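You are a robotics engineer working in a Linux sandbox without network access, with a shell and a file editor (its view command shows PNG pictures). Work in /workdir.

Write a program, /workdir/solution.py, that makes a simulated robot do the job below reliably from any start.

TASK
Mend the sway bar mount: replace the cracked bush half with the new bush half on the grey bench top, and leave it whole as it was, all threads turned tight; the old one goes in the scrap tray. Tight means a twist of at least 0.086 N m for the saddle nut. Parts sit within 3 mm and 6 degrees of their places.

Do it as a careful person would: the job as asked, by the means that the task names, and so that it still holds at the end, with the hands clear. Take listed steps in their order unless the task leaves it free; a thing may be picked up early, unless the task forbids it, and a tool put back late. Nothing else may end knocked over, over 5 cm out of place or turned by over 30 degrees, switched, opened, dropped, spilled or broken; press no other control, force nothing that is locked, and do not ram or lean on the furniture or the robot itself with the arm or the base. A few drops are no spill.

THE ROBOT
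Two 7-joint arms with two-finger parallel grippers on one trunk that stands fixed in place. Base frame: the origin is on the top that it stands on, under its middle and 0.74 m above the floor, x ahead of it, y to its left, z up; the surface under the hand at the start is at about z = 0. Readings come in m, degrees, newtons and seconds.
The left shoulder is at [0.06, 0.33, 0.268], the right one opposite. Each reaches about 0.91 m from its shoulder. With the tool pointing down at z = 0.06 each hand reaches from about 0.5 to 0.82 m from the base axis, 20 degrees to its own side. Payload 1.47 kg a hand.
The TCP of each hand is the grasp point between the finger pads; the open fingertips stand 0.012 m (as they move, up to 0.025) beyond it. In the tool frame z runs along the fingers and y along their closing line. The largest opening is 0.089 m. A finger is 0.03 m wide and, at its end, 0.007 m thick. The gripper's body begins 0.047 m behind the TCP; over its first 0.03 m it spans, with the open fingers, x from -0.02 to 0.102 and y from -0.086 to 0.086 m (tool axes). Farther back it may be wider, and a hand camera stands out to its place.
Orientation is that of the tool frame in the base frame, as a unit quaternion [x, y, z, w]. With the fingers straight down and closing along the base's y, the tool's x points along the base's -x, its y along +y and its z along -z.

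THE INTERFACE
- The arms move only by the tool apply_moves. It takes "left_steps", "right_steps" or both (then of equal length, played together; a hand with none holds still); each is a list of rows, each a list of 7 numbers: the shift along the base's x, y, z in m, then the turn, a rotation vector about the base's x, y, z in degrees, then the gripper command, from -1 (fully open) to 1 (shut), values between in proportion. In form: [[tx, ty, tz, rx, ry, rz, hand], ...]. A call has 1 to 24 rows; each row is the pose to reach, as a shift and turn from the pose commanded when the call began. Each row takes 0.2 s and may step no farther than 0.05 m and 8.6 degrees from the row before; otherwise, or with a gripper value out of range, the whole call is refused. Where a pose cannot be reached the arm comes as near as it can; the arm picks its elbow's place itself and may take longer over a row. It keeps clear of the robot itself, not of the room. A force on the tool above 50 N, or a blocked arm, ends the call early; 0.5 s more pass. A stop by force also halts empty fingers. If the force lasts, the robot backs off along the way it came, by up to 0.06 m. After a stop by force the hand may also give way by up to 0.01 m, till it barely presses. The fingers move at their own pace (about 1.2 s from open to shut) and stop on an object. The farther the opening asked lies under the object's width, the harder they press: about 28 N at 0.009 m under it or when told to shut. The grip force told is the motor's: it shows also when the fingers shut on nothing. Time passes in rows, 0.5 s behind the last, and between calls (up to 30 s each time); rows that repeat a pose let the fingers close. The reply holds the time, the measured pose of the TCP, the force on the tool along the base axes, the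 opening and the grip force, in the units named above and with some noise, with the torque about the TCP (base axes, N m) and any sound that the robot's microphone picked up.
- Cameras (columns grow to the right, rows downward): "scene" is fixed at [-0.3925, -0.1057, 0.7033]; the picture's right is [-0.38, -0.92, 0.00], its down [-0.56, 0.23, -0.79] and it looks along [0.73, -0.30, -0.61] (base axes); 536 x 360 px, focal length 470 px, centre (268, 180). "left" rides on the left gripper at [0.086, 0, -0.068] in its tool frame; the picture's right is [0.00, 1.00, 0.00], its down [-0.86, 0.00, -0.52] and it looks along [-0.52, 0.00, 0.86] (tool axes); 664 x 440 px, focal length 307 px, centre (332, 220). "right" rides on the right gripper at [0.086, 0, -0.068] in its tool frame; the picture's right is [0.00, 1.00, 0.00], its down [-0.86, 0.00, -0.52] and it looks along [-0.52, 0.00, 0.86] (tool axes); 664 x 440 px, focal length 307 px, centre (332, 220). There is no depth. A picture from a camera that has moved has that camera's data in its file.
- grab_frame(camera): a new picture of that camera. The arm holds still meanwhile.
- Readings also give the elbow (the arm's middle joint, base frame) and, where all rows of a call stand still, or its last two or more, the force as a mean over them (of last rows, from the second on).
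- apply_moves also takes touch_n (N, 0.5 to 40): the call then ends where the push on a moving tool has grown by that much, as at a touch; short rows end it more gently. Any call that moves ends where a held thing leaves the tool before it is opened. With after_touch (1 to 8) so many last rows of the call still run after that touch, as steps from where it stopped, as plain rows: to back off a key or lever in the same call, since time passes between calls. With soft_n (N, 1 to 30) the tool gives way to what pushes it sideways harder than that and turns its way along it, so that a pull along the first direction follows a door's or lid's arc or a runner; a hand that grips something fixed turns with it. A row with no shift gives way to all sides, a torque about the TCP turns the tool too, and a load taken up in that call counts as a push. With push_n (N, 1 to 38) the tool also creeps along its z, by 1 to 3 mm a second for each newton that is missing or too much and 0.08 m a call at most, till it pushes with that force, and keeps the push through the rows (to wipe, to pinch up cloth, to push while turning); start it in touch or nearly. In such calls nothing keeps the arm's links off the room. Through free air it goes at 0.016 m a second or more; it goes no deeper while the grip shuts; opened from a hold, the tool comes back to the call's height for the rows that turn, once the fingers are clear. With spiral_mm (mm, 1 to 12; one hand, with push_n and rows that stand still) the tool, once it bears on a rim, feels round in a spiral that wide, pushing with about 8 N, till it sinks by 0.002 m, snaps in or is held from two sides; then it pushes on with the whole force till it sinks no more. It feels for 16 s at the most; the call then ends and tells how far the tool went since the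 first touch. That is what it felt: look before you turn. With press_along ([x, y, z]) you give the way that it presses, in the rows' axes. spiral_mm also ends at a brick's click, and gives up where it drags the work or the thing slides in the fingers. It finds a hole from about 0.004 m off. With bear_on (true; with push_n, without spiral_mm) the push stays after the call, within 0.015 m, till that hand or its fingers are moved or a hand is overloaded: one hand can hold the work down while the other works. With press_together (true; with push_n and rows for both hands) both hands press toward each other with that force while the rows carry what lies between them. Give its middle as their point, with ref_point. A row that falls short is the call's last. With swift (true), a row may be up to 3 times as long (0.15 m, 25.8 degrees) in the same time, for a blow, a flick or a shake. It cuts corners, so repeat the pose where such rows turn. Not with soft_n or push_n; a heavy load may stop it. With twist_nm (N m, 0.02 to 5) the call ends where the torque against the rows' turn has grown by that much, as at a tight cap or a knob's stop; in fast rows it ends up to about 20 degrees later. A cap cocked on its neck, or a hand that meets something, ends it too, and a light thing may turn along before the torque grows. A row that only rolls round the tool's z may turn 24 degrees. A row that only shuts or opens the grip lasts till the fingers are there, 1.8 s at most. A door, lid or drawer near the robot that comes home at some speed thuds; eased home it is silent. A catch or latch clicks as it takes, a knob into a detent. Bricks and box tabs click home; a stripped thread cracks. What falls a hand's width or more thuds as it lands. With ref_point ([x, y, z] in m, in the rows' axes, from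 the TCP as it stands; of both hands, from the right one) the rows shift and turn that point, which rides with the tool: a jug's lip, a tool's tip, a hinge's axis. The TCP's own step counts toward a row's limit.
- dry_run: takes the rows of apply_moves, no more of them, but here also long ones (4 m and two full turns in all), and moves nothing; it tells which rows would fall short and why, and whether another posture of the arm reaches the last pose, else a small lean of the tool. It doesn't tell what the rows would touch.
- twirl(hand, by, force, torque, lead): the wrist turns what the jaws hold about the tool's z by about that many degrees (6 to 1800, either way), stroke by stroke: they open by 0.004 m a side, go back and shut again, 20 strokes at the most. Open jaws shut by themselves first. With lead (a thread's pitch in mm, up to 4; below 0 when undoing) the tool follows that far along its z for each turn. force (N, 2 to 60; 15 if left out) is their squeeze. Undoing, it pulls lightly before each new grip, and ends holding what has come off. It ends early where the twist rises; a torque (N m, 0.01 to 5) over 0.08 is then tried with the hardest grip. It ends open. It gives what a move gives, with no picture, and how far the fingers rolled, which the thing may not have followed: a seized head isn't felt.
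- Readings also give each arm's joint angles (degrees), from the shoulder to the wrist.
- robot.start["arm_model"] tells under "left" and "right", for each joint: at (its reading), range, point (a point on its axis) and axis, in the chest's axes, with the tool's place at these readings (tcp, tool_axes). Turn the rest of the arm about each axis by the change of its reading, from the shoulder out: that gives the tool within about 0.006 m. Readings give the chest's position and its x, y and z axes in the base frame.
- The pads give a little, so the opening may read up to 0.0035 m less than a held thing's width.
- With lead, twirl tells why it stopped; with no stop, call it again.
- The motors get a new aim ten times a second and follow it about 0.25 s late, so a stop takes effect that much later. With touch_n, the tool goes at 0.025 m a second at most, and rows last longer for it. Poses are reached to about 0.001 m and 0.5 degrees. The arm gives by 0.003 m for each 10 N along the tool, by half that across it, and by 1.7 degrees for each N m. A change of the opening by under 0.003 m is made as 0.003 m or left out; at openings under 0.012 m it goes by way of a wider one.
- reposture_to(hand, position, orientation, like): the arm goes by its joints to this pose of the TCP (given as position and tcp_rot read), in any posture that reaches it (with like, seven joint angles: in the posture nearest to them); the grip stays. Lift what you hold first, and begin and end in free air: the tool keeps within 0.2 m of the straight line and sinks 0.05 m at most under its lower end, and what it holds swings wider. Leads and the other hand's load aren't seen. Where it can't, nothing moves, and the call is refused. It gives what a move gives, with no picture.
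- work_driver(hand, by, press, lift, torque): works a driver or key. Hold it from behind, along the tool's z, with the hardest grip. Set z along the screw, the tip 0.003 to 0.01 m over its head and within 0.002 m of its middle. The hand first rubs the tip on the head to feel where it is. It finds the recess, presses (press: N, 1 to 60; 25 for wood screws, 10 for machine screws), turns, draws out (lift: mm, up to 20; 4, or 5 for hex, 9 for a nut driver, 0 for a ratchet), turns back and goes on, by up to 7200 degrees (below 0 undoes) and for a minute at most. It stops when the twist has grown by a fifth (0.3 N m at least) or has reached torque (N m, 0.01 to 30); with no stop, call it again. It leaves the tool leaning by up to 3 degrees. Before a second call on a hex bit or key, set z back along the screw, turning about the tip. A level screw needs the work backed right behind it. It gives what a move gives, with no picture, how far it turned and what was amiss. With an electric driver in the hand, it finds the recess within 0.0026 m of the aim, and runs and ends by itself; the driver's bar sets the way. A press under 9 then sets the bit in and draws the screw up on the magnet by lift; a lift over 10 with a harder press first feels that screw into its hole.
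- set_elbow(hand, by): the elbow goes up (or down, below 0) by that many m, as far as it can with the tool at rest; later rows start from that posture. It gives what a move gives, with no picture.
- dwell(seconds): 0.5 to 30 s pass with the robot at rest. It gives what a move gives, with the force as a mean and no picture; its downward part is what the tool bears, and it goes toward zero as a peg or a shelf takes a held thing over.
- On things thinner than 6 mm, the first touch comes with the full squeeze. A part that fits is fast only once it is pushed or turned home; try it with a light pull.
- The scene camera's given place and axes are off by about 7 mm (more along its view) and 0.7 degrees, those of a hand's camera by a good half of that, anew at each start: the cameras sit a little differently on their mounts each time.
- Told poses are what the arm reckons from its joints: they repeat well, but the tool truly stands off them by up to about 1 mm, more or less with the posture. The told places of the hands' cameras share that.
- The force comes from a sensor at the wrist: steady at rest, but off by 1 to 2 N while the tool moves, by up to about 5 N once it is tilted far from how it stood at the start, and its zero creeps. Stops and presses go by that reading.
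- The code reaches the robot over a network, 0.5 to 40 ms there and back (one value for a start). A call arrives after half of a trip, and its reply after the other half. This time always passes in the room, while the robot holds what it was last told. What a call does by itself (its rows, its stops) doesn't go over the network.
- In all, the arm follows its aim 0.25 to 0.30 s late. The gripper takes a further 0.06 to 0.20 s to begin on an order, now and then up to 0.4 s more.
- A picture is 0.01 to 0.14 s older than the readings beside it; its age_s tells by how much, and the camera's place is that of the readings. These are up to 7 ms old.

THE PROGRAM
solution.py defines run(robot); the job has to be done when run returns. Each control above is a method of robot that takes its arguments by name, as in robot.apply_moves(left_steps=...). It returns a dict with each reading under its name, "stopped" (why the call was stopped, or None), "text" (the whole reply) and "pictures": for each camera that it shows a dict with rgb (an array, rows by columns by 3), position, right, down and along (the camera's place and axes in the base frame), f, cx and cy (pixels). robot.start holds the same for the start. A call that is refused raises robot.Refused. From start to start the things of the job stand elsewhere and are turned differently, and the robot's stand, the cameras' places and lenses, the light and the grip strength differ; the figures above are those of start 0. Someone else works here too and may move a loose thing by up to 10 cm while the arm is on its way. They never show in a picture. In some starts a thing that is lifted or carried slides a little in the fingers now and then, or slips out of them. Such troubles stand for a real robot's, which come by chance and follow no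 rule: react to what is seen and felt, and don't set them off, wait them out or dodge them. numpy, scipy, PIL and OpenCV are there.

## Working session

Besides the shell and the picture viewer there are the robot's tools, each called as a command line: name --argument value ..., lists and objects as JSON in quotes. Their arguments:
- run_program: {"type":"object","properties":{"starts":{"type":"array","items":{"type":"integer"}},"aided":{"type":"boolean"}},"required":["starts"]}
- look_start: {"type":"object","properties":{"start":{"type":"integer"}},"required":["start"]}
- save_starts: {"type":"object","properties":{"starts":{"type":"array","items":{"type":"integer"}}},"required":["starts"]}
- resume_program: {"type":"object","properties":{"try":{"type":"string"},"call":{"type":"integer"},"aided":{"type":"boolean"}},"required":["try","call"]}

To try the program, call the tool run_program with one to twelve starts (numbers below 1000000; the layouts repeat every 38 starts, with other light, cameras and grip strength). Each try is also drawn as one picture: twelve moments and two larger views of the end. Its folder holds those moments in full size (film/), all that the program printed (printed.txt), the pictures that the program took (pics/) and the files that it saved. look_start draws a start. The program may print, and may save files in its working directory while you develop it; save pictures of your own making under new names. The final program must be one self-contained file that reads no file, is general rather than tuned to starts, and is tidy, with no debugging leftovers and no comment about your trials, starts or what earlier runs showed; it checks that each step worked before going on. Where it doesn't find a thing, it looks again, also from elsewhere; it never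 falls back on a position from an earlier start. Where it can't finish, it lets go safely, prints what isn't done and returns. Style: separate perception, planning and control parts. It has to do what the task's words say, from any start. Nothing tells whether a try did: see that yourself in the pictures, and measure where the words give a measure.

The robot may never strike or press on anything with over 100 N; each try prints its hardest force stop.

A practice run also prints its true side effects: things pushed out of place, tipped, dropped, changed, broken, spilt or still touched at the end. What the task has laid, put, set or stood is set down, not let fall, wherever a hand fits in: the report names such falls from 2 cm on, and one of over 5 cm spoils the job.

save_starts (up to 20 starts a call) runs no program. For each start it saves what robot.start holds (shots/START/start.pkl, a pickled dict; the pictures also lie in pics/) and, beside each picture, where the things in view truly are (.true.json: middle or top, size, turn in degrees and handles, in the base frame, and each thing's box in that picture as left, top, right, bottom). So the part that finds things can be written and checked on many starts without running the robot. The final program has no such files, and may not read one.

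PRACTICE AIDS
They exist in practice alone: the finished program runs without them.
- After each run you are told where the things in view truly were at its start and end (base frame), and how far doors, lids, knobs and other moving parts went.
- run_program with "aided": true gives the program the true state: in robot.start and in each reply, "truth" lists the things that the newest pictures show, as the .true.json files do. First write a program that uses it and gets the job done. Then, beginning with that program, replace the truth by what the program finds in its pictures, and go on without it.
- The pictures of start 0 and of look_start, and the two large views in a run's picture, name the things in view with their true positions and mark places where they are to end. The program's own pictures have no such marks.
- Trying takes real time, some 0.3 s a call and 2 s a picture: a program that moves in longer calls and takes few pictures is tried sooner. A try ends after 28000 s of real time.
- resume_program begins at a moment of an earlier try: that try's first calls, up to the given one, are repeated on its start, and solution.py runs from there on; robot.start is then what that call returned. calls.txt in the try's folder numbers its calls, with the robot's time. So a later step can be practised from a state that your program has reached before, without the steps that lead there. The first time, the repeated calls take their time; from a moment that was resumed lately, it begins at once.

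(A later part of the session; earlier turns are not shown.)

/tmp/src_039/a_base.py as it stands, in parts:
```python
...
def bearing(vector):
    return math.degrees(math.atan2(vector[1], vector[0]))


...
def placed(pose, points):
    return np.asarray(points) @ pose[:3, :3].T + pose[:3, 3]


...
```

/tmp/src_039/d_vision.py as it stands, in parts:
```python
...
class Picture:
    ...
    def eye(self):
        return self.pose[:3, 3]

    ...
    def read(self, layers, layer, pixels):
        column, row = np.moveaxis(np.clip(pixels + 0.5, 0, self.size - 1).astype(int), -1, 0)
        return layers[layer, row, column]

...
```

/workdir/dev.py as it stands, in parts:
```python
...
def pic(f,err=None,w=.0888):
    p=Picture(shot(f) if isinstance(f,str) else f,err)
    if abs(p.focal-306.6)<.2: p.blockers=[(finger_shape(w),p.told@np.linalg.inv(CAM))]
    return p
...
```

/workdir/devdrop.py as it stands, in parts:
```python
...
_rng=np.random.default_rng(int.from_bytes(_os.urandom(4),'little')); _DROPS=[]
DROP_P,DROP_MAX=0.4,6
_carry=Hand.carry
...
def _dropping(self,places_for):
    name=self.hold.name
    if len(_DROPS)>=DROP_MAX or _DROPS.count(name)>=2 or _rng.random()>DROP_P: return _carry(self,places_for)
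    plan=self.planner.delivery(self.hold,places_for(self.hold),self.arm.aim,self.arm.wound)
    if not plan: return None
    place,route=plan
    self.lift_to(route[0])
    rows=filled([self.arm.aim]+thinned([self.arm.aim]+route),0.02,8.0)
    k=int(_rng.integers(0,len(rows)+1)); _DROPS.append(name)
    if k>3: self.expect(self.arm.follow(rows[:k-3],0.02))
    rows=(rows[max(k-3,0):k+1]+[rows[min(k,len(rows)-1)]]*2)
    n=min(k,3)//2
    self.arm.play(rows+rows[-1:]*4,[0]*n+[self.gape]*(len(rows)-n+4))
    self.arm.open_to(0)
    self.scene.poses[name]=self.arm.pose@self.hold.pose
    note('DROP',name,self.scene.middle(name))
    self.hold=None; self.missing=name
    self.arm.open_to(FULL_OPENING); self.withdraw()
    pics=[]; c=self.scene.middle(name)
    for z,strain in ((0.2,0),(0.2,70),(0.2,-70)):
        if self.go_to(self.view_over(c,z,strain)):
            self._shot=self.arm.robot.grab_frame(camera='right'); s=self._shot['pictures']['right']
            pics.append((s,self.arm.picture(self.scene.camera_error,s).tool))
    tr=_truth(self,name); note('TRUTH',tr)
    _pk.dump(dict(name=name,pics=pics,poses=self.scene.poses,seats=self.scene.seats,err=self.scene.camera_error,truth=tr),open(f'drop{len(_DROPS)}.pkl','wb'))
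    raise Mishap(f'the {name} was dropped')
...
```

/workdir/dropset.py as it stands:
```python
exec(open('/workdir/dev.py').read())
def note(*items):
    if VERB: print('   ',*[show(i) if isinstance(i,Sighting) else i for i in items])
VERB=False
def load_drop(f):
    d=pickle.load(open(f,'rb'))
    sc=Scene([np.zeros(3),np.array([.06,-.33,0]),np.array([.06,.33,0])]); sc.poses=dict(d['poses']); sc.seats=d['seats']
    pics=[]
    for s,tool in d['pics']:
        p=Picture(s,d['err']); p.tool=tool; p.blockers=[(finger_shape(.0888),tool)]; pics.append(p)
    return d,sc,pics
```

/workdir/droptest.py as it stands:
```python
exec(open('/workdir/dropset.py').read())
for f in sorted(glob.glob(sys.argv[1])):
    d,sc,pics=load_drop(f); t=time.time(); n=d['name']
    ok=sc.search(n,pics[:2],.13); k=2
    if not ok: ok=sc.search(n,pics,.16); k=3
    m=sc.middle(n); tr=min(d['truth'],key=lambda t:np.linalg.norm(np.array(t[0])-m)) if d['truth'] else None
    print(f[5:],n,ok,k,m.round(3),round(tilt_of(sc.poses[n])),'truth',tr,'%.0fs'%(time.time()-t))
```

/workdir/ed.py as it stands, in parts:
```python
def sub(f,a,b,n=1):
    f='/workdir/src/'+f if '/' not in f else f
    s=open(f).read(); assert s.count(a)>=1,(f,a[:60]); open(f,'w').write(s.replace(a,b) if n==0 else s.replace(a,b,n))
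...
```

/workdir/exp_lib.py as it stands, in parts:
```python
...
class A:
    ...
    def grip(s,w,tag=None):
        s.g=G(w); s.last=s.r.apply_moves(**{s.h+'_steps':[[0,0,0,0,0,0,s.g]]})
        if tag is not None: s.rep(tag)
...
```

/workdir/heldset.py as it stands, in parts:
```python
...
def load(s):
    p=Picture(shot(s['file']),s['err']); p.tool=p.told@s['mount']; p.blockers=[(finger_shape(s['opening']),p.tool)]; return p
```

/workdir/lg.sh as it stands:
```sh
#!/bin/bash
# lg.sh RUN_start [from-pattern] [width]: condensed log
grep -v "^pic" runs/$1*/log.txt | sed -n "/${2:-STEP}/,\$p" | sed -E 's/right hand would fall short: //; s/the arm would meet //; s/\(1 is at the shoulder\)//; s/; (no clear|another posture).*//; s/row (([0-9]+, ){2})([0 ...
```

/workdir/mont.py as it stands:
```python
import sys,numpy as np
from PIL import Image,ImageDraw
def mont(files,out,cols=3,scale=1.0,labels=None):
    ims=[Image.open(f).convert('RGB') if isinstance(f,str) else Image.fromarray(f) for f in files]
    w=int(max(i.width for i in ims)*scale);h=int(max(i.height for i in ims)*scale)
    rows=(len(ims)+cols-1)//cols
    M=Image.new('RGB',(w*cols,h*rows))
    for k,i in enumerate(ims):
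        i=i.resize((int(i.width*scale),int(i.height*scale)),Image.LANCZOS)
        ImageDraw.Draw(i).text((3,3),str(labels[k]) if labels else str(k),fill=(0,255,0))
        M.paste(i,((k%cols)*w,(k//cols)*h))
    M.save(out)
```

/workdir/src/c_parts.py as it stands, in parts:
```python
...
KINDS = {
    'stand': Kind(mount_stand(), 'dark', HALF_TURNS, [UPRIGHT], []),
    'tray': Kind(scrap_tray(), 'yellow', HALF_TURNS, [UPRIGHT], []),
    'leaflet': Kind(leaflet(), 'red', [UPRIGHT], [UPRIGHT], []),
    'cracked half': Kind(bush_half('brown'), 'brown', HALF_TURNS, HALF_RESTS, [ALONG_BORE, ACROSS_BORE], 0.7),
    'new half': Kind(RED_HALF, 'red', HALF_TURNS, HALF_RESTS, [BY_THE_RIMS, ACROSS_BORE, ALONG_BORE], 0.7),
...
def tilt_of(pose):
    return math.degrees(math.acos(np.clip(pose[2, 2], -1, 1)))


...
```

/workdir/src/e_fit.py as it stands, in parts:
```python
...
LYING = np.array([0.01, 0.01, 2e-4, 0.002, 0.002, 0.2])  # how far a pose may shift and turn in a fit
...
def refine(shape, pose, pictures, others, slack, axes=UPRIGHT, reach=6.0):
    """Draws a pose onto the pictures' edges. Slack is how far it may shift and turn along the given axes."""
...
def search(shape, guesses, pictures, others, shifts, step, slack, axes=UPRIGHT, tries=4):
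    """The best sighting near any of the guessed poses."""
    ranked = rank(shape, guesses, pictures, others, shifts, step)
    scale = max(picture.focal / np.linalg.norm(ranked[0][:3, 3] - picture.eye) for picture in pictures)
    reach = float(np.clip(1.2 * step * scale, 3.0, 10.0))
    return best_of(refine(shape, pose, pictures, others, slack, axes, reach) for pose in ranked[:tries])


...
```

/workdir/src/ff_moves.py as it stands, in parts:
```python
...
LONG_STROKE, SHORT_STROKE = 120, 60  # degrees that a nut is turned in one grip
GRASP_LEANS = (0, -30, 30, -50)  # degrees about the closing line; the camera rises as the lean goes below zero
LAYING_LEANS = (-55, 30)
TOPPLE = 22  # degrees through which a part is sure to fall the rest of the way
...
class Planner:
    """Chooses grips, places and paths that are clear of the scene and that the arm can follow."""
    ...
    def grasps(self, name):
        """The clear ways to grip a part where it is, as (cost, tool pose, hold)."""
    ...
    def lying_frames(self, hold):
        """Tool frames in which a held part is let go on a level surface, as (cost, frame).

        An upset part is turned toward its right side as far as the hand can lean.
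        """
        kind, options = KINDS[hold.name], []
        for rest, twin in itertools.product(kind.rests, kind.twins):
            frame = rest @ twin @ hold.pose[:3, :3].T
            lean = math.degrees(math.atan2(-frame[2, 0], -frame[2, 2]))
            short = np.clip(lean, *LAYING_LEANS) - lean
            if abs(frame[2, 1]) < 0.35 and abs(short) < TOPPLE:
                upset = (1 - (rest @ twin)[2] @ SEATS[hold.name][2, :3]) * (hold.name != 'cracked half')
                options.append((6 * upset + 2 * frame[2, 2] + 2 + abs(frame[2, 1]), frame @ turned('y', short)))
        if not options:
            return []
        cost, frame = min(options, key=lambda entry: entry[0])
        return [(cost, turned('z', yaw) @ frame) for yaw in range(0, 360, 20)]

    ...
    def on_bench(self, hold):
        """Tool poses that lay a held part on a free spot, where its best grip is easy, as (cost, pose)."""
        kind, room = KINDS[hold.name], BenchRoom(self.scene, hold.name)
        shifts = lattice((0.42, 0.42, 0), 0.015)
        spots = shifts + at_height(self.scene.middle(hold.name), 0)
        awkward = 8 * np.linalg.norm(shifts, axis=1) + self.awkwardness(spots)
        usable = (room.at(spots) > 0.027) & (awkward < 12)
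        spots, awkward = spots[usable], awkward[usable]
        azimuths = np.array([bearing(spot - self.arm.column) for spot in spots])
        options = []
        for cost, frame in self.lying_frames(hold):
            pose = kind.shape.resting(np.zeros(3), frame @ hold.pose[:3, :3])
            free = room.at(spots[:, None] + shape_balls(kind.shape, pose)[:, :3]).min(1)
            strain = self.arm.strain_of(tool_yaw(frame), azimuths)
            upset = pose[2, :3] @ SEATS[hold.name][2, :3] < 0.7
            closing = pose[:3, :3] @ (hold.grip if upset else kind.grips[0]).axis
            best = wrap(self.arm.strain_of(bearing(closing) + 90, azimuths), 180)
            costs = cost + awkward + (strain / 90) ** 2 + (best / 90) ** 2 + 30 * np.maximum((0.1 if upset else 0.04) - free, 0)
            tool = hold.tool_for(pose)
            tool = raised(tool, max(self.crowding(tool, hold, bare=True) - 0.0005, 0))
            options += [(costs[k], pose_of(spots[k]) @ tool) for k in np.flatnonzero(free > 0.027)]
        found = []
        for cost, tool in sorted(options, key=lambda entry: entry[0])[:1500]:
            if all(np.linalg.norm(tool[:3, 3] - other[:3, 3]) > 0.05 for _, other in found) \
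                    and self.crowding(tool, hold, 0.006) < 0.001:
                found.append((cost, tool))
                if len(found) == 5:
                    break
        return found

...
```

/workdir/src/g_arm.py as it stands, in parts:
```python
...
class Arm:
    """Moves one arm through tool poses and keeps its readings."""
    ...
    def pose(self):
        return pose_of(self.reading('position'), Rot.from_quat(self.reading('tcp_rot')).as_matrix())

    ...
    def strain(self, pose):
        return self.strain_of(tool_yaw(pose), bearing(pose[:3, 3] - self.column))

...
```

```bash
cd /workdir && cat > /tmp/e.py <<'E'
import sys; sys.path.insert(0,'/workdir')
from ed import *
sub('ff_moves.py','GRASP_LEANS = (0, -30, 30, -50)  # degrees about the closing line; the camera rises as the lean goes below zero\nLAYING_LEANS = (-55, 30)',
 'GRASP_LEANS = (0, -30, 30, 50)  # degrees about the closing line, above zero as the camera rises\nLAYING_LEANS = (-30, 55)')
sub('ff_moves.py','math.atan2(-frame[2, 0], -frame[2, 2])','math.atan2(frame[2, 0], -frame[2, 2])')
E
python3 /tmp/e.py && ./build.sh devnote.py devdrop.py; cat parksim.py | head -30; cat > /tmp/t.py <<'E'
exec(open('/workdir/dropset.py').read())
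import truthio
class R:
    start=truthio.start(0); Refused=KeyError
for f in sorted(glob.glob('runs/040*/drop*.pkl')):
    d,sc,pics=load_drop(f); n=d['name']
    if not sc.search(n,pics[:2],.13): sc.search(n,pics,.16)
    arm=Arm(R,'right'); arm.posture='elbow right'; pl=Planner(arm,sc); t=time.time()
    print(f,n,round(tilt_of(sc.poses[n])))
    opts=[]
    for c,tool,hold in pl.grasps(n):
        P=pl.on_bench(hold)
        if P: opts.append((c+P[0][0],c,tool,hold,P[0][1]))
    ln=lambda T: round(math.degrees(math.atan2(T[2,0],-T[2,2])))
    for tot,c,tool,hold,pl0 in sorted(opts,key=lambda e:e[0])[:6]:
        g=pl0@hold.pose
        print('  %.1f %.1f w%.3f lean %d strain %d -> lean %d tilt %d low %.1f'%(tot,c,hold.grip.width,ln(tool),arm.strain(tool),ln(pl0),tilt_of(g),1000*placed(g,KINDS[n].shape.corners)[:,2].min()),pl0[:3,3].round(2),(1000*hold.pose[:3,3]).round(1))
    print('  ',len(opts),'%.0fs'%(time.time()-t))
E
python3 /tmp/t.py
```

```text
2155 lines
from dev import *
import builtins; builtins.note=lambda *a:None
from lay import layout
from truthio import start
class FR:
    Refused=Exception
    def __init__(s,st): s.start=st
class FA(Arm):
    wound=0
    def can_follow(s,p): return True
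def setup(s):
    L=layout(s); arm=FA(FR(start(s)),'right')
    sc=Scene([np.zeros(3),arm.column,np.array([.06,.33,0])])
    c,y=L['saddle clamp']; sc.set_mount(pose_of(at_height(c,0),turned('z',y)))
    c,y=L['scrap tray']; sc.poses['tray']=pose_of(at_height(c,0),turned('z',y))
    c,y=L['leaflet']; sc.poses['leaflet']=pose_of(at_height(c,0),turned('z',y))
    if 'spare' in L: c,y=L['spare']; sc.poses['new half']=KINDS['new half'].shape.resting(at_height(c,0),turned('z',y))
    arm.posture=arm.postures_for([sc.middle('stand')])[0]
    arm.aim=pose_of(at_height(sc.middle('stand'),.2),pointing_down(bearing(sc.middle('stand')-arm.column)+POSTURES[arm.posture].yaw))
    return arm,sc,Planner(arm,sc)
def draw(sc,routes,label):
    im=np.full((330,330,3),255,'u1'); P=lambda p:np.stack([165-(p[...,1]+.15)*300,290-(p[...,0]+.1)*300],-1).astype(np.int32)
    cv2.polylines(im,[P(placed(sc.poses['stand'],[(-.6,-.23,0),(.6,-.23,0),(.6,.47,0),(-.6,.47,0)]))],True,(0,0,0))
    col={'tray':(0,200,230),'new half':(0,0,255),'upper half':(200,0,200),'clamp':(0,130,180),'bar':(0,0,0),'leaflet':(200,200,200)}
    for n,p in sc.poses.items(): cv2.fillConvexPoly(im,cv2.convexHull(P(placed(p,KINDS[n].shape.corners))),col.get(n,(120,120,120)))
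    for p in sc.posts: cv2.circle(im,tuple(int(v) for v in P(p)),int(.065*300),(255,150,0),-1)
    for r in routes: cv2.polylines(im,[P(np.array([q[:3,3] for q in r]))],False,(0,160,0))
    cv2.putText(im,label,(3,15),0,.5,(0,0,0)); return im
if __name__=='__main__':
  ims=[]
runs/040_start1/drop1.pkl first nut 0
  7.8 6.5 w0.017 lean -30 strain -82 -> lean -30 tilt 0 low -0.0 [ 0.33 -0.4   0.03] [12.8  0.  29.3]
  8.3 6.8 w0.017 lean 30 strain 97 -> lean 30 tilt 0 low -0.0 [ 0.33 -0.37  0.03] [-12.8  -0.   29.3]
  10.4 7.8 w0.017 lean 50 strain 99 -> lean 50 tilt 0 low 0.0 [ 0.31 -0.52  0.03] [-14.4  -0.   27.2]
   3 2s
runs/040_start1/drop2.pkl second nut 180
  10.6 1.0 w0.021 lean -30 strain 26 -> lean 55 tilt 95 low 5.0 [ 0.43 -0.46  0.03] [ 0.4  0.  20. ]
  10.7 0.9 w0.021 lean -30 strain -3 -> lean 49 tilt 101 low 4.5 [ 0.42 -0.54  0.03] [ 0.4 -0.  20. ]
  11.1 1.8 w0.021 lean 30 strain -5 -> lean -30 tilt 119 low 3.3 [ 0.42 -0.51  0.03] [-9.3 -0.  19.9]
  12.9 4.6 w0.021 lean 50 strain -153 -> lean -30 tilt 100 low 2.8 [ 0.42 -0.5   0.03] [-4.3 -0.  19.6]
  13.1 4.2 w0.021 lean 50 strain -124 -> lean -29 tilt 101 low 5.9 [ 0.42 -0.51  0.03] [-10.3  -0.   20.5]
  13.2 3.9 w0.021 lean 30 strain -125 -> lean -30 tilt 120 low 2.2 [ 0.42 -0.51  0.03] [-10.4  -0.   21.7]
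   18 4s
runs/040_start2/drop1.pkl second nut 101
  9.7 0.2 w0.021 lean 0 strain 28 -> lean 0 tilt 101 low -0.0 [ 0.43 -0.58  0.03] [ 1.2  0.  19.6]
  12.4 3.0 w0.021 lean 0 strain -151 -> lean 0 tilt 101 low -0.0 [ 0.41 -0.57  0.03] [-1.2 -0.  19.6]
  14.3 4.6 w0.021 lean 30 strain -151 -> lean 30 tilt 101 low -0.0 [ 0.41 -0.57  0.03] [-10.8  -0.1  20. ]
  15.2 5.0 w0.021 lean 50 strain -150 -> lean 50 tilt 101 low 0.0 [ 0.41 -0.56  0.03] [-11.2  -0.2  19.6]
  18.1 8.4 w0.021 lean 30 strain 27 -> lean 30 tilt 101 low 0.0 [ 0.43 -0.58  0.03] [-8.7  0.1 21.2]
   5 1s
runs/040_start4/drop1.pkl first nut 0
  1.2 0.0 w0.017 lean 0 strain -11 -> lean 0 tilt 0 low -0.0 [ 0.21 -0.15  0.03] [-0.  -0.  28.9]
  1.6 0.3 w0.017 lean 0 strain 48 -> lean 0 tilt 0 low -0.0 [ 0.21 -0.15  0.03] [-0.   0.  28.9]
  1.9 0.6 w0.017 lean 0 strain -71 -> lean 0 tilt 0 low -0.0 [ 0.23 -0.15  0.03] [ 0.   0.  28.9]
  2.7 1.4 w0.017 lean 0 strain 108 -> lean 0 tilt 0 low -0.0 [ 0.22 -0.15  0.03] [-0.   0.  28.9]
  3.4 2.1 w0.017 lean 0 strain -131 -> lean 0 tilt 0 low -0.0 [ 0.21 -0.15  0.03] [ 0.   0.  28.9]
  4.6 3.5 w0.017 lean 0 strain 168 -> lean 0 tilt 0 low -0.0 [ 0.21 -0.15  0.03] [ 0.   0.  28.9]
   17 6s
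runs/040_start4/drop2.pkl second nut 100
  8.8 0.1 w0.021 lean 0 strain 25 -> lean 1 tilt 101 low 0.0 [ 0.38 -0.28  0.03] [ 1.2 -0.  19.1]
  10.5 1.5 w0.021 lean 30 strain 24 -> lean 31 tilt 101 low 0.0 [ 0.36 -0.26  0.03] [-4.6 -0.1 22.8]
  11.6 3.0 w0.021 lean 0 strain -154 -> lean -1 tilt 101 low 0.0 [ 0.38 -0.27  0.03] [-1.2  0.  19.1]
  13.7 4.8 w0.021 lean 30 strain -154 -> lean 29 tilt 101 low -0.0 [ 0.36 -0.26  0.03] [-11.1   0.1  20.5]
  15.3 5.1 w0.021 lean 50 strain -154 -> lean 49 tilt 101 low 0.0 [ 0.4  -0.28  0.03] [-10.7   0.   19.1]
   5 1s
runs/040_start5/drop1.pkl clamp 157
  17.2 1.2 w0.032 lean 0 strain -43 -> lean 23 tilt 180 low 0.0 [ 0.35 -0.53  0.03] [6.7 0.  2.5]
  17.7 1.9 w0.032 lean -30 strain -40 -> lean -7 tilt 180 low 0.0 [ 0.36 -0.54  0.03] [-1.9  0.   1.3]
  19.3 3.3 w0.032 lean 0 strain 136 -> lean -23 tilt 180 low 0.0 [ 0.37 -0.56  0.03] [-6.7  0.   2.5]
  19.9 4.1 w0.032 lean 30 strain 139 -> lean 7 tilt 180 low 0.0 [ 0.37 -0.55  0.03] [1.9 0.  1.3]
  20.6 4.6 w0.032 lean 50 strain 140 -> lean 27 tilt 180 low -0.0 [ 0.36 -0.55  0.03] [7.6 0.  2.9]
   5 1s
runs/040_start5/drop2.pkl clamp 90
  8.0 6.4 w0.069 lean 50 strain 76 -> lean -30 tilt 10 low 0.0 [ 0.37 -0.54  0.03] [ 4.4  0.  33.3]
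  13.2 4.7 w0.069 lean 30 strain -103 -> lean 30 tilt 89 low 0.0 [ 0.4  -0.57  0.03] [-27.   -0.    1.9]
  13.2 4.5 w0.069 lean 30 strain 76 -> lean 30 tilt 89 low 0.0 [ 0.41 -0.56  0.03] [11.5  0.  26.3]
   3 1s
```

```bash
cd /workdir && python3 - <<'E'
from ed import *
sub('ff_moves.py','(0.1 if upset else 0.04)','(0.14 if upset else 0.04)')
E
sed -i 's/DROP_P,DROP_MAX=0.4,6/DROP_P,DROP_MAX=0.3,5/; s/_DROPS.count(name)>=2 or/_DROPS.count(name)>=1 or/' devdrop.py; ./build.sh devnote.py devdrop.py
```

```text
2155 lines
```

run_program --starts '[1,2,4,5]' --aided true

```text
start 1: the program ran to its end; ended at 1089 s after 830 calls; force stops 0; side effects: none; picture: runs/041_start1/film.png
truly, at the start (base frame, m): bush half middle [0.262, -0.457, 0.014], turned -160.0 degrees; bar stub middle [0.212, -0.255, 0.048], turned -45.0 degrees; bush half middle [0.212, -0.255, 0.063], turned -45.0 degrees; saddle clamp middle [0.212, -0.255, 0.066], turned -45.0 degrees; saddle nut middle [0.165, -0.208, 0.061], turned -45.0 degrees; cracked bush half middle [0.212, -0.255, 0.034], turned -45.0 degrees; tray top [0.513, -0.337, 0.004], turned -54.0 degrees; leaflet middle [0.29, -0.056, 0.133], turned -44.0 degrees; scrap tray middle [0.513, -0.337, 0.015], turned -54.0 degrees
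truly, at the end (base frame, m): bush half middle [0.212, -0.254, 0.034], turned -45.0 degrees; bar stub middle [0.212, -0.254, 0.047], turned 135.0 degrees; bush half middle [0.212, -0.254, 0.061], turned -45.0 degrees; saddle clamp middle [0.212, -0.254, 0.066], turned -45.0 degrees; saddle nut middle [0.165, -0.208, 0.061], turned -47.0 degrees; saddle nut middle [0.431, -0.533, 0.009], turned -1.0 degrees; cracked bush half middle [0.554, -0.332, 0.034], turned 2.0 degrees; tray top [0.514, -0.337, 0.004], turned -54.0 degrees; leaflet middle [0.29, -0.056, 0.133], turned -44.0 degrees; scrap tray middle [0.514, -0.337, 0.015], turned -54.0 degrees
MISHAP the second nut was dropped
MISHAP the clamp was dropped
MISHAP the bar was dropped
MISHAP the bar left the fingers
MISHAP a move ended as short
MISHAP the cracked half was dropped
MISHAP the new half does not sit right
MISHAP the bar does not sit right
MISHAP the bar does not sit right
MISHAP the first nut is not tight on its seat
Stopped: the second nut is out of reach. Not done: tighten the second nut; check the mount.

start 2: the program ran to its end; ended at 738 s after 669 calls; force stops 0; side effects: none; picture: runs/041_start2/film.png
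truly, at the start (base frame, m): bush half middle [0.241, -0.507, 0.014], turned -102.0 degrees; bar stub middle [0.212, -0.255, 0.048], turned -45.0 degrees; bush half middle [0.212, -0.255, 0.063], turned -45.0 degrees; saddle clamp middle [0.212, -0.255, 0.066], turned -45.0 degrees; saddle nut middle [0.165, -0.208, 0.061], turned -45.0 degrees; saddle nut middle [0.259, -0.301, 0.061], turned -45.0 degrees; cracked bush half middle [0.212, -0.255, 0.034], turned -45.0 degrees; tray top [0.4, -0.399, 0.004], turned 12.0 degrees; leaflet middle [0.311, -0.036, 0.133], turned -43.0 degrees; scrap tray middle [0.4, -0.399, 0.015], turned 12.0 degrees
truly, at the end (base frame, m): bush half middle [0.212, -0.256, 0.034], turned -45.0 degrees; bar stub middle [0.212, -0.254, 0.047], turned 135.0 degrees; bush half middle [0.212, -0.254, 0.061], turned -45.0 degrees; saddle clamp middle [0.341, -0.306, 0.016], turned -113.0 degrees; saddle nut middle [0.286, -0.453, 0.007], turned -61.0 degrees; saddle nut middle [0.416, -0.605, 0.007], turned -38.0 degrees; cracked bush half middle [0.398, -0.406, 0.018], turned -20.0 degrees; tray top [0.4, -0.399, 0.004], turned 12.0 degrees; scrap tray middle [0.4, -0.399, 0.015], turned 12.0 degrees; leaflet middle [0.311, -0.036, 0.133], turned -43.0 degrees
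MISHAP the second nut was dropped
MISHAP the bar was dropped
MISHAP the bar left the fingers
MISHAP a move ended as short
MISHAP the bar does not sit right
MISHAP the bar does not sit right
MISHAP the clamp was dropped
Stopped: the clamp is out of reach. Not done: fit the clamp; tighten the first nut; tighten the second nut; check the mount.

start 4: the program ran to its end; ended at 828 s after 440 calls; force stops 0; side effects: none; picture: runs/041_start4/film.png
truly, at the start (base frame, m): bush half middle [0.224, -0.444, 0.014], turned -36.0 degrees; bar stub middle [0.212, -0.255, 0.048], turned -45.0 degrees; bush half middle [0.212, -0.255, 0.063], turned -45.0 degrees; saddle clamp middle [0.212, -0.255, 0.066], turned -45.0 degrees; saddle nut middle [0.165, -0.208, 0.061], turned -45.0 degrees; saddle nut middle [0.259, -0.301, 0.061], turned -45.0 degrees; cracked bush half middle [0.212, -0.255, 0.034], turned -45.0 degrees; tray top [0.487, -0.406, 0.004], turned -32.0 degrees; leaflet middle [0.35, -0.024, 0.133], turned -38.0 degrees; scrap tray middle [0.487, -0.406, 0.015], turned -32.0 degrees
truly, at the end (base frame, m): bush half middle [0.212, -0.254, 0.034], turned 135.0 degrees; bar stub middle [0.212, -0.256, 0.047], turned -45.0 degrees; bush half middle [0.213, -0.255, 0.061], turned -45.0 degrees; saddle clamp middle [0.213, -0.255, 0.066], turned -45.0 degrees; saddle nut middle [0.165, -0.208, 0.061], turned 85.0 degrees; saddle nut middle [0.259, -0.301, 0.061], turned -80.0 degrees; cracked bush half middle [0.491, -0.405, 0.018], turned -60.0 degrees; tray top [0.487, -0.406, 0.004], turned -32.0 degrees; leaflet middle [0.35, -0.024, 0.133], turned -38.0 degrees; scrap tray middle [0.487, -0.406, 0.015], turned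 -32.0 degrees
MISHAP the upper half was dropped
MISHAP the bar was dropped
MISHAP the upper half does not sit right
The mount is mended.

start 5: the program ran to its end; ended at 1044 s after 607 calls; force stops 0; side effects: none; picture: runs/041_start5/film.png
truly, at the start (base frame, m): bush half middle [0.222, -0.468, 0.014], turned -131.0 degrees; bar stub middle [0.212, -0.255, 0.048], turned -45.0 degrees; bush half middle [0.212, -0.255, 0.063], turned -45.0 degrees; saddle clamp middle [0.212, -0.255, 0.066], turned -45.0 degrees; saddle nut middle [0.165, -0.208, 0.061], turned -45.0 degrees; saddle nut middle [0.259, -0.301, 0.061], turned -45.0 degrees; cracked bush half middle [0.212, -0.255, 0.034], turned -45.0 degrees; tray top [0.445, -0.399, 0.004], turned -8.0 degrees; leaflet middle [0.268, -0.018, 0.133], turned -47.0 degrees; scrap tray middle [0.445, -0.399, 0.015], turned -8.0 degrees
truly, at the end (base frame, m): bush half middle [0.212, -0.256, 0.034], turned -45.0 degrees; bar stub middle [0.212, -0.255, 0.047], turned -45.0 degrees; bush half middle [0.212, -0.254, 0.061], turned -45.0 degrees; saddle clamp middle [0.213, -0.254, 0.066], turned -45.0 degrees; saddle nut middle [0.165, -0.208, 0.061], turned 42.0 degrees; saddle nut middle [0.259, -0.301, 0.061], turned -19.0 degrees; cracked bush half middle [0.44, -0.434, 0.018], turned -80.0 degrees; tray top [0.432, -0.429, 0.004], turned 10.0 degrees; leaflet middle [0.268, -0.018, 0.133], turned -47.0 degrees; scrap tray middle [0.432, -0.429, 0.015], turned 10.0 degrees
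MISHAP the bar was dropped
MISHAP the tray has moved
MISHAP the cracked half was dropped
MISHAP the new half was dropped
MISHAP the bar does not sit right
MISHAP the bar does not sit right
MISHAP the upper half was dropped
MISHAP the clamp was dropped
The mount is mended.
```

```bash
cd /workdir && cat > lg2.sh <<'E'
#!/bin/bash
# lg2.sh RUN_start from-pattern to-pattern [width]: log with runs of 'no:' lines collapsed
./lg.sh $1 "$2" ${4:-150} | sed "/${3:-NEVER}/q" | grep -v "^stand \|^offset\|^stroke\|^twists\|^pull" | awk '/^no:/{n++; if(n<=2)print; next} {if(n>2)print "   (" n " no)"; n=0; print}'
E
chmod +x lg2.sh; ./lg2.sh 041_start1 "DROP second" "STEP take the clamp"; echo ...; ./lg2.sh 041_start1 "STEP tighten the first" | head -70
```

```text
DROP second nut [0.325, -0.3263, 0.0484]
TRUTH []
MISHAP the second nut was dropped
found second nut [ 0.4164 -0.3799  0.0125] y-167.3 t180.0 e0.92 c0.92 n171 s0.92
second nut [ 0.416  -0.3794  0.0125] y93.1 t180.0 e0.94 c0.94 n74 s0.94
grip second nut 0.0208 27.8 [-0.6, -0.6, 1.5] 40.4567 [0.1828, 0.4413, 0.4197]
held second nut [ 0.4304 -0.5345  0.0248] y-0.2 t120.3 e0.84 c0.84 n75 s0.84 0.0208 [0.4, -0.5, 0.0, 0.1, -0.5, -0.8]
down touch [-0.3001, -0.0562, 0.1179] [0.0, 0.0, 0.9]
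found second nut [ 0.4307 -0.5399  0.0107] y-97.3 t101.0 e0.63 c0.63 n230 s0.63
found second nut [ 0.5803 -0.3726  0.0109] y44.8 t95.0 e0.64 c0.64 n104 s0.64
STEP take the clamp off 302.1 5
...
STEP tighten the first nut 897.1 13
first nut [ 0.3312 -0.3739 -0.    ] y0.5 t0.0 e0.72 c0.72 n125 s0.72
grip first nut 0.0168 28.2 [0.1, -0.4, 1.4] -20.3304 [0.2, 1.4, -0.3]
held first nut [ 0.1668 -0.205   0.0883] y135.1 t0.6 e0.71 c0.71 n71 s0.71 0.0168 [-0.1, -0.4, 0.0, -1.9, 1.8, -2.7]
down touch [0.4, 1.5, 8.5] [-0.1, -0.4, 1.8]
first nut [ 0.1666 -0.2071  0.0559] y-43.5 t0.1 e0.79 c0.79 n126 s0.79
MISHAP the first nut is not tight on its seat
first nut [ 0.1653 -0.207   0.0554] y-44.0 t0.1 e0.77 c0.77 n126 s0.77
grip first nut 0.0168 27.9 [-0.2, -0.2, 1.5] 56.5572 [-0.0069, 0.0977, -0.0296]
first nut [ 0.1653 -0.2069  0.0548] y-47.1 t0.1 e0.75 c0.75 n125 s0.75
STEP tighten the second nut 1041.2 14
posture elbow right elbow right [75.8, -29.6, -72.2, 94.5, 152.0, -94.8, -86.5]
posture plain plain [-30.2, -29.6, 0.2, 119.5, 0.0, 90.1, 0.0]
posture elbow right elbow right [75.8, -29.9, -71.8, 94.7, 151.5, -94.8, -85.8]
posture elbow left elbow left [-133.5, -26.6, 73.6, 94.2, -154.5, -93.4, 90.1]
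posture elbow right elbow left [-133.0, -26.5, 73.2, 94.5, -154.6, -93.3, 89.6]
posture plain plain [-30.0, -29.5, 0.1, 119.3, 0.0, 90.3, 0.0]
posture elbow right elbow right [75.0, -29.9, -71.3, 95.0, 151.8, -94.5, -86.2]
```

```bash
cd /workdir && ./lg.sh 041_start1 "STEP tighten the first" 200 | head -36 | grep -v "^stroke [0-9]"; grep "mount at" runs/041_start*/log.txt; grep -h -A12 "STEP take the first" runs/041_start1/log.txt | head -5; grep -h "^pull" runs/041_start*/log.txt | awk '{printf "%s/%s ", $2,$3}'
```

```text
STEP tighten the first nut 897.1 13
first nut [ 0.3312 -0.3739 -0.    ] y0.5 t0.0 e0.72 c0.72 n125 s0.72
grip first nut 0.0168 28.2 [0.1, -0.4, 1.4] -20.3304 [0.2, 1.4, -0.3]
held first nut [ 0.1668 -0.205   0.0883] y135.1 t0.6 e0.71 c0.71 n71 s0.71 0.0168 [-0.1, -0.4, 0.0, -1.9, 1.8, -2.7]
stand [ 2.131e-01 -2.536e-01 -1.000e-04] y-45.0 t0.0 e0.63 c0.99 n550 s0.75
offset [-0.2, -0.4, -0.1, -0.6, 1.1, 5.2]
down touch [0.4, 1.5, 8.5] [-0.1, -0.4, 1.8]
pull 6.3 -3.8
stroke done 1.9294 -0.01 -0.02 [2.0, -9.0, 1.3]
stroke done 1.4294 -0.01 0.02 [2.8, -9.0, 1.4]
stroke done 0.9294 -0.02 -0.01 [4.3, -8.4, 1.7]
stroke twist 0.4294 0.0 -0.16 [0.0, -0.3, 1.7]
twists [0.0, 0.0, 0.05, 0.21, 0.23]
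first nut [ 0.1666 -0.2071  0.0559] y-43.5 t0.1 e0.79 c0.79 n126 s0.79
MISHAP the first nut is not tight on its seat
first nut [ 0.1653 -0.207   0.0554] y-44.0 t0.1 e0.77 c0.77 n126 s0.77
grip first nut 0.0168 27.9 [-0.2, -0.2, 1.5] 56.5572 [-0.0069, 0.0977, -0.0296]
stroke twist 1.7494 0.06 -0.22 [-0.4, -0.9, 1.6]
twists [0.0, 0.0, 0.08, 0.15, 0.16, 0.23, 0.28]
first nut [ 0.1653 -0.2069  0.0548] y-47.1 t0.1 e0.75 c0.75 n125 s0.75
STEP tighten the second nut 1041.2 14
posture elbow right elbow right [75.8, -29.6, -72.2, 94.5, 152.0, -94.8, -86.5]
posture plain plain [-30.2, -29.6, 0.2, 119.5, 0.0, 90.1, 0.0]
posture elbow right elbow right [75.8, -29.9, -71.8, 94.7, 151.5, -94.8, -85.8]
posture elbow left elbow left [-133.5, -26.6, 73.6, 94.2, -154.5, -93.4, 90.1]
runs/041_start1/log.txt:mount at [0.213, -0.2534, -0.0] -45.2831 [2.1, 0.5, 7.8, -2.6, 3.8, 11.4]
runs/041_start2/log.txt:mount at [0.2127, -0.2546, 0.0] -45.4838 [-0.6, -2.3, 9.2, 9.8, -3.9, 4.9]
runs/041_start4/log.txt:mount at [0.2115, -0.255, 0.0] -45.1751 [-1.3, 4.8, 3.2, 4.4, 1.0, 3.9]
runs/041_start5/log.txt:mount at [0.2121, -0.2548, 0.0] -45.3158 [-3.8, -1.8, 13.7, 3.9, 5.0, 8.2]
STEP take the first nut off 45.5 3
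pic t=51.9 real=65
first nut [ 0.1661 -0.2066  0.0534] y-44.8 t0.1 e0.77 c0.77 n126 s0.77
grip first nut 0.0173 27.9 [0.34, -0.03, 0.55] -64.0745 [-0.3992, 0.2862, -0.0573]
pull 0.82 -8.24
0.82/-8.24 0.45/0.15 0.75/0.59 6.3/-3.8 0.59/0.17 0.24/-8.18 0.41/0.32 0.32/-8.84 0.26/0.19 0.3/-0.01 -3.8/-12.58 4.5/-4.89 0.1/-0.3 -0.22/-8.94 -0.16/-0.24 3.0/-6.06 3.1/-6.34 
```

```bash
cd /workdir && ./lg2.sh 041_start1 "DROP clamp" "STEP fit the upper" 130 | grep -v "^held\|^down\|^slide"; echo; ./lg2.sh 041_start2 "DROP clamp" NEVER 200 | head -30
```

```text
DROP clamp [0.379, -0.448, 0.0347]
TRUTH [([0.369, -0.441, 0.017], -120.0, 0)]
MISHAP the clamp was dropped
found clamp [ 3.686e-01 -4.409e-01 -2.000e-04] y60.2 t0.0 e0.86 c0.96 n578 s0.89
clamp [ 3.683e-01 -4.417e-01 -3.000e-04] y-119.9 t0.1 e0.89 c1.00 n309 s0.93
grip clamp 0.0693 28.0 [0.1, -0.8, 0.9] -9.9437 [-0.7, -0.0, 0.2]
clamp [ 0.3681 -0.4566 -0.    ] y-120.0 t0.0 e0.88 c1.00 n309 s0.92
STEP take the upper half off 390.6 6
upper half [ 0.2116 -0.2545  0.0485] y134.6 t179.9 e0.81 c0.98 n156 s0.87
grip upper half 0.058 27.5 [1.5, -1.6, 1.7] 18.1464 [0.7, 0.3, 0.1]
upper half [ 4.510e-01 -4.797e-01 -2.000e-04] y59.5 t180.0 e0.85 c0.91 n176 s0.87
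STEP take the bar off 416.4 7
bar [ 0.2118 -0.2544  0.0481] y-45.2 t3.8 e0.88 c1.00 n175 s0.92
grip bar 0.0607 27.9 [-0.8, -2.6, 2.8] -70.8162 [-0.0091, -0.3936, 0.245]
DROP bar [0.216, -0.2641, 0.0921]
TRUTH []
MISHAP the bar was dropped
found bar [ 0.2131 -0.2544  0.0479] y-45.5 t10.2 e0.86 c0.99 n503 s0.91
bar [ 0.2126 -0.2543  0.0479] y-45.7 t11.0 e0.79 c1.00 n190 s0.86
grip bar 0.0607 27.5 [-1.1, -1.1, 3.4] -72.1913 [-0.1, 0.0, 0.8]
!! lost stopped in row 8 (right hand): the held thing left the tool; the commanded pose is now the measured one []
MISHAP the bar left the fingers
found bar [ 0.1861 -0.2871  0.0229] y142.7 t0.0 e0.31 c0.92 n339 s0.51
found bar [ 0.1859 -0.2888  0.0458] y-33.9 t30.1 e0.83 c1.00 n792 s0.88
bar [ 0.1848 -0.2888  0.0461] y-33.5 t30.1 e0.75 c0.98 n223 s0.83
grip bar 0.0607 27.4 [0.6, -2.6, 3.4] -36.9625 [0.9, -1.5, 1.3]
found bar [ 0.4106 -0.5924  0.0227] y100.1 t0.0 e0.79 c1.00 n539 s0.86
STEP lay the cracked half in the tray 532.3 8
no: [0.213, -0.2535, 0.0462] -72 row 10 (row 10: the robot's body; short by 0.013 m and 0.0 degrees
no: [0.213, -0.2535, 0.0462] 108 row 11 (row 11: the robot's body; short by 0.011 m and 0.0 degrees
cracked half [ 0.2117 -0.2554  0.0486] y-47.0 t0.1 e0.84 c0.97 n143 s0.88
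!! short None ["row 7 (row 7: the robot's body; short by 0.004 m and 0.0 degrees)"]
MISHAP a move ended as short
no: [0.2117, -0.2554, 0.0461] -73 row 4 (row 4: the robot's body; short by 0.011 m and 10.0 degrees
no: [0.2117, -0.2554, 0.0461] 107 row 2 (row 2: joint 4 at its end ; short by 0.012 m and 0.0 degrees
cracked half [ 0.2118 -0.2545  0.0487] y-46.9 t0.1 e0.76 c0.97 n129 s0.83
grip cracked half 0.0445 27.8 [-0.2, -0.1, 1.1] -71.4532 [-0.231, -0.3524, 0.2558]
DROP cracked half [0.2633, -0.3258, 0.0882]
TRUTH []
MISHAP the cracked half was dropped
found cracked half [ 1.826e-01 -3.565e-01 -1.000e-04] y-63.4 t180.0 e0.76 c0.95 n409 s0.82
no: [0.1826, -0.3565, 0.0265] -51 row 4, 5, ..7 (row 4: joint 2, 4 at its end ; short by 0.008 m and 6.0 degrees
no: [0.1818, -0.3548, 0.0368] -52 row 7, 8 (row 7: the robot's body; short by 0.01 m and 7.0 degrees
   (4 no)
cracked half [ 1.818e-01 -3.570e-01 -1.000e-04] y116.6 t180.0 e0.84 c1.00 n122 s0.89
grip cracked half 0.0312 25.9 [-0.6, -0.4, 3.4] 132.2407 [0.2, -0.5, 1.0]
tray [ 0.5112 -0.3368 -0.    ] y125.3 t0.0 e0.55 c0.94 n127 s0.68
cracked half [ 0.5057 -0.3427  0.0359] y14.8 t100.0 e0.21 c0.31 n176 s0.24
found cracked half [ 0.551  -0.3325  0.004 ] y-170.6 t180.0 e0.35 c0.92 n238 s0.54
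found cracked half [ 0.55   -0.3367  0.0422] y-179.6 t39.2 e0.48 c0.88 n529 s0.62
found cracked half [ 0.5478 -0.3375  0.045 ] y1.9 t31.4 e0.82 c0.96 n556 s0.87
STEP fit the new half 640.7 9
new half [ 0.261  -0.4571  0.0286] y19.3 t0.0 e0.91 c1.00 n186 s0.94
grip new half 0.0415 24.1 [-0.2, -0.0, 3.6] -38.3543 [0.5, -0.4, 1.7]
in line [-0.7, 1.0, 10.5] [-0.2679, -0.349, -0.259]
in line [0.4, -0.2, 10.6] [-0.2574, -0.335, -0.2885]
measured new half [ 0.2115 -0.2549  0.0481] y135.3 t0.2 e0.87 c0.97 n324 s0.90 [-0.1, -2.1, -0.6] [-0.0, 0.3, 0.6]
MISHAP the new half does not sit right
no: [0.2115, -0.2548, 0.0456] -71 row 1 (row 1: joint 2, 4 at its end ; short by 0.011 m and 2.0 degrees
no: [0.2115, -0.2548, 0.0456] 109 row 4 (row 4: the robot's body; short by 0.004 m and 4.0 degrees
new half [ 0.2108 -0.2543  0.0483] y135.3 t0.2 e0.83 c0.98 n118 s0.88
grip new half 0.044 27.7 [0.3, -0.2, 2.0] -69.4147 [0.6, -0.5, -0.4]
measured new half [ 0.212  -0.2539  0.0483] y134.7 t0.8 e0.85 c0.96 n326 s0.89 [-0.3, -0.8, -0.4] [0.7, -0.1, -0.0]
STEP fit the bar 717.7 10
bar [ 0.4102 -0.5926  0.0226] y-79.9 t1.0 e0.84 c1.00 n190 s0.89
grip bar 0.0607 27.6 [0.2, -0.4, 3.4] -42.9858 [-1.4, 1.5, 1.0]
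measured bar [ 0.2126 -0.2538  0.0467] y-45.7 t5.0 e0.85 c0.98 n465 s0.89 [0.0, -0.5, -1.4] [-0.2, 5.0, -0.4]
MISHAP the bar does not sit right
bar [ 0.2127 -0.2536  0.0468] y-45.7 t5.1 e0.86 c0.97 n173 s0.89
grip bar 0.0607 28.3 [-1.0, -1.2, 4.5] -72.2597 [-0.5, 0.6, 1.4]
measured bar [ 0.2128 -0.2538  0.0466] y-45.4 t5.6 e0.84 c0.99 n465 s0.89 [0.1, -0.4, -1.5] [-0.2, 5.6, -0.2]
MISHAP the bar does not sit right
bar [ 0.2123 -0.2536  0.0467] y-45.5 t5.7 e0.86 c0.97 n171 s0.89
grip bar 0.0612 28.0 [-0.9, -1.1, 4.7] -72.0799 [-0.0, -0.0, 1.4]
measured bar [ 0.2117 -0.2547  0.0468] y-45.9 t5.3 e0.84 c0.99 n468 s0.89 [0.0, -1.7, -1.3] [-0.3, 5.4, -0.6]
STEP fit the upper half 805.7 11

DROP clamp [0.268, -0.3236, 0.1045]
TRUTH [([0.341, -0.306, 0.016], -113.0, 90)]
MISHAP the clamp was dropped
found clamp [ 0.3269 -0.2996  0.0159] y66.4 t90.0 e0.82 c0.91 n494 s0.85
posture elbow right elbow right [75.9, -29.7, -72.4, 94.4, 151.8, -94.8, -86.4]
posture plain plain [-29.5, -29.7, -0.3, 119.6, -0.3, 89.9, 0.5]
posture elbow right elbow right [75.4, -30.1, -71.4, 94.9, 151.4, -94.8, -86.1]
posture elbow left elbow left [-134.2, -26.6, 74.0, 94.1, -154.4, -93.5, 89.5]
posture elbow right elbow right [75.7, -29.7, -72.2, 94.5, 151.8, -94.8, -86.7]
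```

```bash
cd /workdir && grep "^view\|^mount at" runs/041_start1/log.txt | cut -c1-120; grep "^offset" runs/041_start1/log.txt | cut -c1-100; cat > /tmp/t.py <<'E'
exec(open('/workdir/dev.py').read())
import re
d='runs/041_start1'
L=open(d+'/log.txt').read().split('\n'); files=sorted(glob.glob(d+'/pics/*_right.png'))[1:]
print(len(files),sum(l.startswith('pic') for l in L))
st=pickle.load(open(d+'/state3.pkl','rb')); S=st['poses']['stand']
k=-1; step=0
for l in L:
    if l.startswith('STEP'): step=int(l.split()[-1])
    if l.startswith('pic'):
        k+=1
        if step<2 or step>11: continue
        p=pic(files[k],st['err'])
        if np.linalg.norm(p.eye[:2]-S[:2,3])>.11 or p.eye[2]>.3: continue
        P=pickle.load(open(d+f'/state{step}.pkl','rb'))['poses']
        oth=[(KINDS[n].shape,P[n]) for n in P if n!='stand']
        s=refine(KINDS['stand'].shape,S,[p],oth,LYING,reach=6.)
        print(step,k,'camyaw %4d z %.2f'%(bearing(p.eye-S[:3,3]),p.eye[2]),(1000*(s.pose-S)[:2,3]).round(1),'%.1f e%.2f n%d'%(bearing(s.pose[:,0]),s.edges,s.count))
E
python3 /tmp/t.py
```

```text
view [ 0.218  -0.2523  0.0075] y-44.7 t0.7 e0.81 c0.87 n870 s0.83
view [ 2.152e-01 -2.544e-01 -2.000e-04] y-44.8 t0.7 e0.80 c0.96 n1046 s0.85
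view [ 0.213  -0.2533 -0.0007] y-44.9 t0.1 e0.82 c0.95 n804 s0.87
view [ 2.130e-01 -2.533e-01 -2.000e-04] y-45.0 t0.3 e0.77 c0.98 n1046 s0.84
view [ 0.2132 -0.2531 -0.0004] y-45.0 t0.2 e0.80 c0.93 n962 s0.84
view [ 0.2132 -0.2536  0.0003] y-45.3 t0.4 e0.81 c0.87 n870 s0.83
view [ 0.2131 -0.2533  0.0004] y-45.3 t0.2 e0.80 c0.96 n1046 s0.85
view [ 0.2128 -0.2535 -0.0003] y-45.3 t0.1 e0.82 c0.95 n804 s0.87
view [ 2.130e-01 -2.535e-01 -1.000e-04] y-45.3 t0.2 e0.77 c0.98 n1048 s0.84
view [ 0.2131 -0.2532 -0.0003] y-45.2 t0.2 e0.80 c0.93 n962 s0.84
mount at [0.213, -0.2534, -0.0] -45.2831 [2.1, 0.5, 7.8, -2.6, 3.8, 11.4]
offset [-0.8, -1.4, -0.1, 0.3, -0.1, -1.0]
offset [-0.2023, -0.1384, 0.0207, 0.258, -0.3157, 0.1385]
offset [-0.1215, -0.4556, -0.1177, 0.3766, -0.1832, 0.4042]
offset [-1.5, -0.8, 0.1, 0.2, 0.6, 5.3]
offset [-0.5, -0.4, -0.0, 0.5, -0.1, -4.8]
offset [-1.0, -0.7, -0.1, -0.1, -0.3, -2.5]
offset [-0.9, -1.0, -0.1, -0.2, -0.1, -1.7]
offset [0.1, -0.5, 0.0, -0.7, 1.1, 3.4]
offset [0.3, -0.4, -0.1, -1.2, 1.4, 4.5]
offset [0.2, 0.3, -0.1, 0.3, 0.8, 4.7]
offset [0.5, 0.0, -0.2, -1.4, 1.0, 4.0]
offset [-0.0, 0.5, 0.0, -1.0, 0.5, 1.2]
offset [0.1, 0.5, -0.0, -0.5, 0.3, 4.3]
offset [-0.2, -0.4, -0.1, -0.6, 1.1, 5.2]
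102 102
2 4 camyaw -100 z 0.20 [ 0.5 -0.3] -45.2 e0.71 n246
2 5 camyaw  -32 z 0.20 [ 0.  -0.3] -45.4 e0.77 n128
2 6 camyaw   33 z 0.20 [-0.  -0.6] -45.5 e0.71 n218
2 7 camyaw   -1 z 0.22 [-0.5  0.2] -45.4 e0.72 n139
3 8 camyaw -130 z 0.18 [-1.7  1. ] -45.3 e0.79 n108
5 22 camyaw   43 z 0.17 [-1.4 -1.4] -45.3 e0.62 n224
6 31 camyaw   43 z 0.17 [-1.1 -1.4] -45.3 e0.69 n297
7 34 camyaw  -46 z 0.17 [-1.1 -1. ] -45.3 e0.72 n218
7 35 camyaw   13 z 0.26 [-1.3 -1.1] -45.3 e0.80 n387
7 36 camyaw   89 z 0.26 [-1.4 -0.7] -45.2 e0.84 n355
7 37 camyaw  -51 z 0.26 [-1.5 -1.2] -45.2 e0.83 n291
7 38 camyaw   13 z 0.26 [-1.4 -1. ] -45.2 e0.80 n385
7 39 camyaw   89 z 0.26 [-1.4 -0.7] -45.2 e0.83 n354
7 40 camyaw  -47 z 0.17 [-1.3 -1.2] -45.2 e0.73 n226
7 42 camyaw  -13 z 0.26 [-0.2 -1.5] -45.2 e0.79 n241
8 48 camyaw  133 z 0.14 [-2.1 -1. ] -45.3 e0.73 n254
8 49 camyaw  -49 z 0.10 [-0.3 -2.4] -45.0 e0.66 n151
8 51 camyaw    2 z 0.26 [-0.7 -0.9] -45.2 e0.87 n317
8 54 camyaw    2 z 0.26 [-0.6 -1.1] -45.2 e0.86 n317
8 55 camyaw -104 z 0.18 [-0.6 -0.8] -45.5 e0.67 n301
9 62 camyaw   42 z 0.18 [-0.8 -1.5] -45.3 e0.59 n455
9 63 camyaw   41 z 0.14 [-0.5  0.3] -45.3 e0.40 n399
9 64 camyaw   42 z 0.14 [-0.3 -0.2] -45.3 e0.40 n398
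9 65 camyaw   43 z 0.18 [-1.4 -1.2] -45.2 e0.58 n455
9 66 camyaw  -31 z 0.18 [-0.9 -1.3] -45.3 e0.70 n345
9 67 camyaw  -47 z 0.09 [-0.2  0.7] -46.2 e0.30 n241
9 68 camyaw  -46 z 0.11 [-2.  -0.4] -44.9 e0.52 n271
9 69 camyaw  -39 z 0.18 [-1.1 -1.2] -45.2 e0.67 n311
9 70 camyaw   36 z 0.18 [-0.7 -1.4] -45.4 e0.60 n456
10 72 camyaw  -47 z 0.19 [-1.3 -1.1] -45.3 e0.45 n260
10 73 camyaw  -39 z 0.18 [-1.1 -1.4] -45.3 e0.70 n264
10 74 camyaw   35 z 0.18 [-1.  -1.3] -45.3 e0.65 n358
10 75 camyaw  -47 z 0.17 [-1.  -1.1] -45.3 e0.64 n255
10 76 camyaw  -46 z 0.20 [-1.5 -1.2] -45.3 e0.54 n292
10 77 camyaw  -39 z 0.18 [-0.9 -1.5] -45.3 e0.73 n264
10 78 camyaw   35 z 0.18 [-0.9 -1.4] -45.3 e0.67 n359
10 79 camyaw  -47 z 0.17 [-1.1 -1.5] -45.3 e0.64 n257
10 80 camyaw  -47 z 0.20 [-1.3 -1.3] -45.3 e0.58 n294
10 81 camyaw  -39 z 0.18 [-1.3 -1.5] -45.3 e0.69 n264
10 82 camyaw   35 z 0.18 [-0.9 -1.4] -45.2 e0.65 n359
11 86 camyaw   43 z 0.17 [-1.1 -1.6] -45.3 e0.65 n324
11 87 camyaw   43 z 0.16 [-1.  -1.8] -45.3 e0.63 n317
11 88 camyaw   43 z 0.18 [-1.1 -1.4] -45.3 e0.64 n332
11 89 camyaw  -30 z 0.18 [-1.3 -1.1] -45.3 e0.70 n247
```

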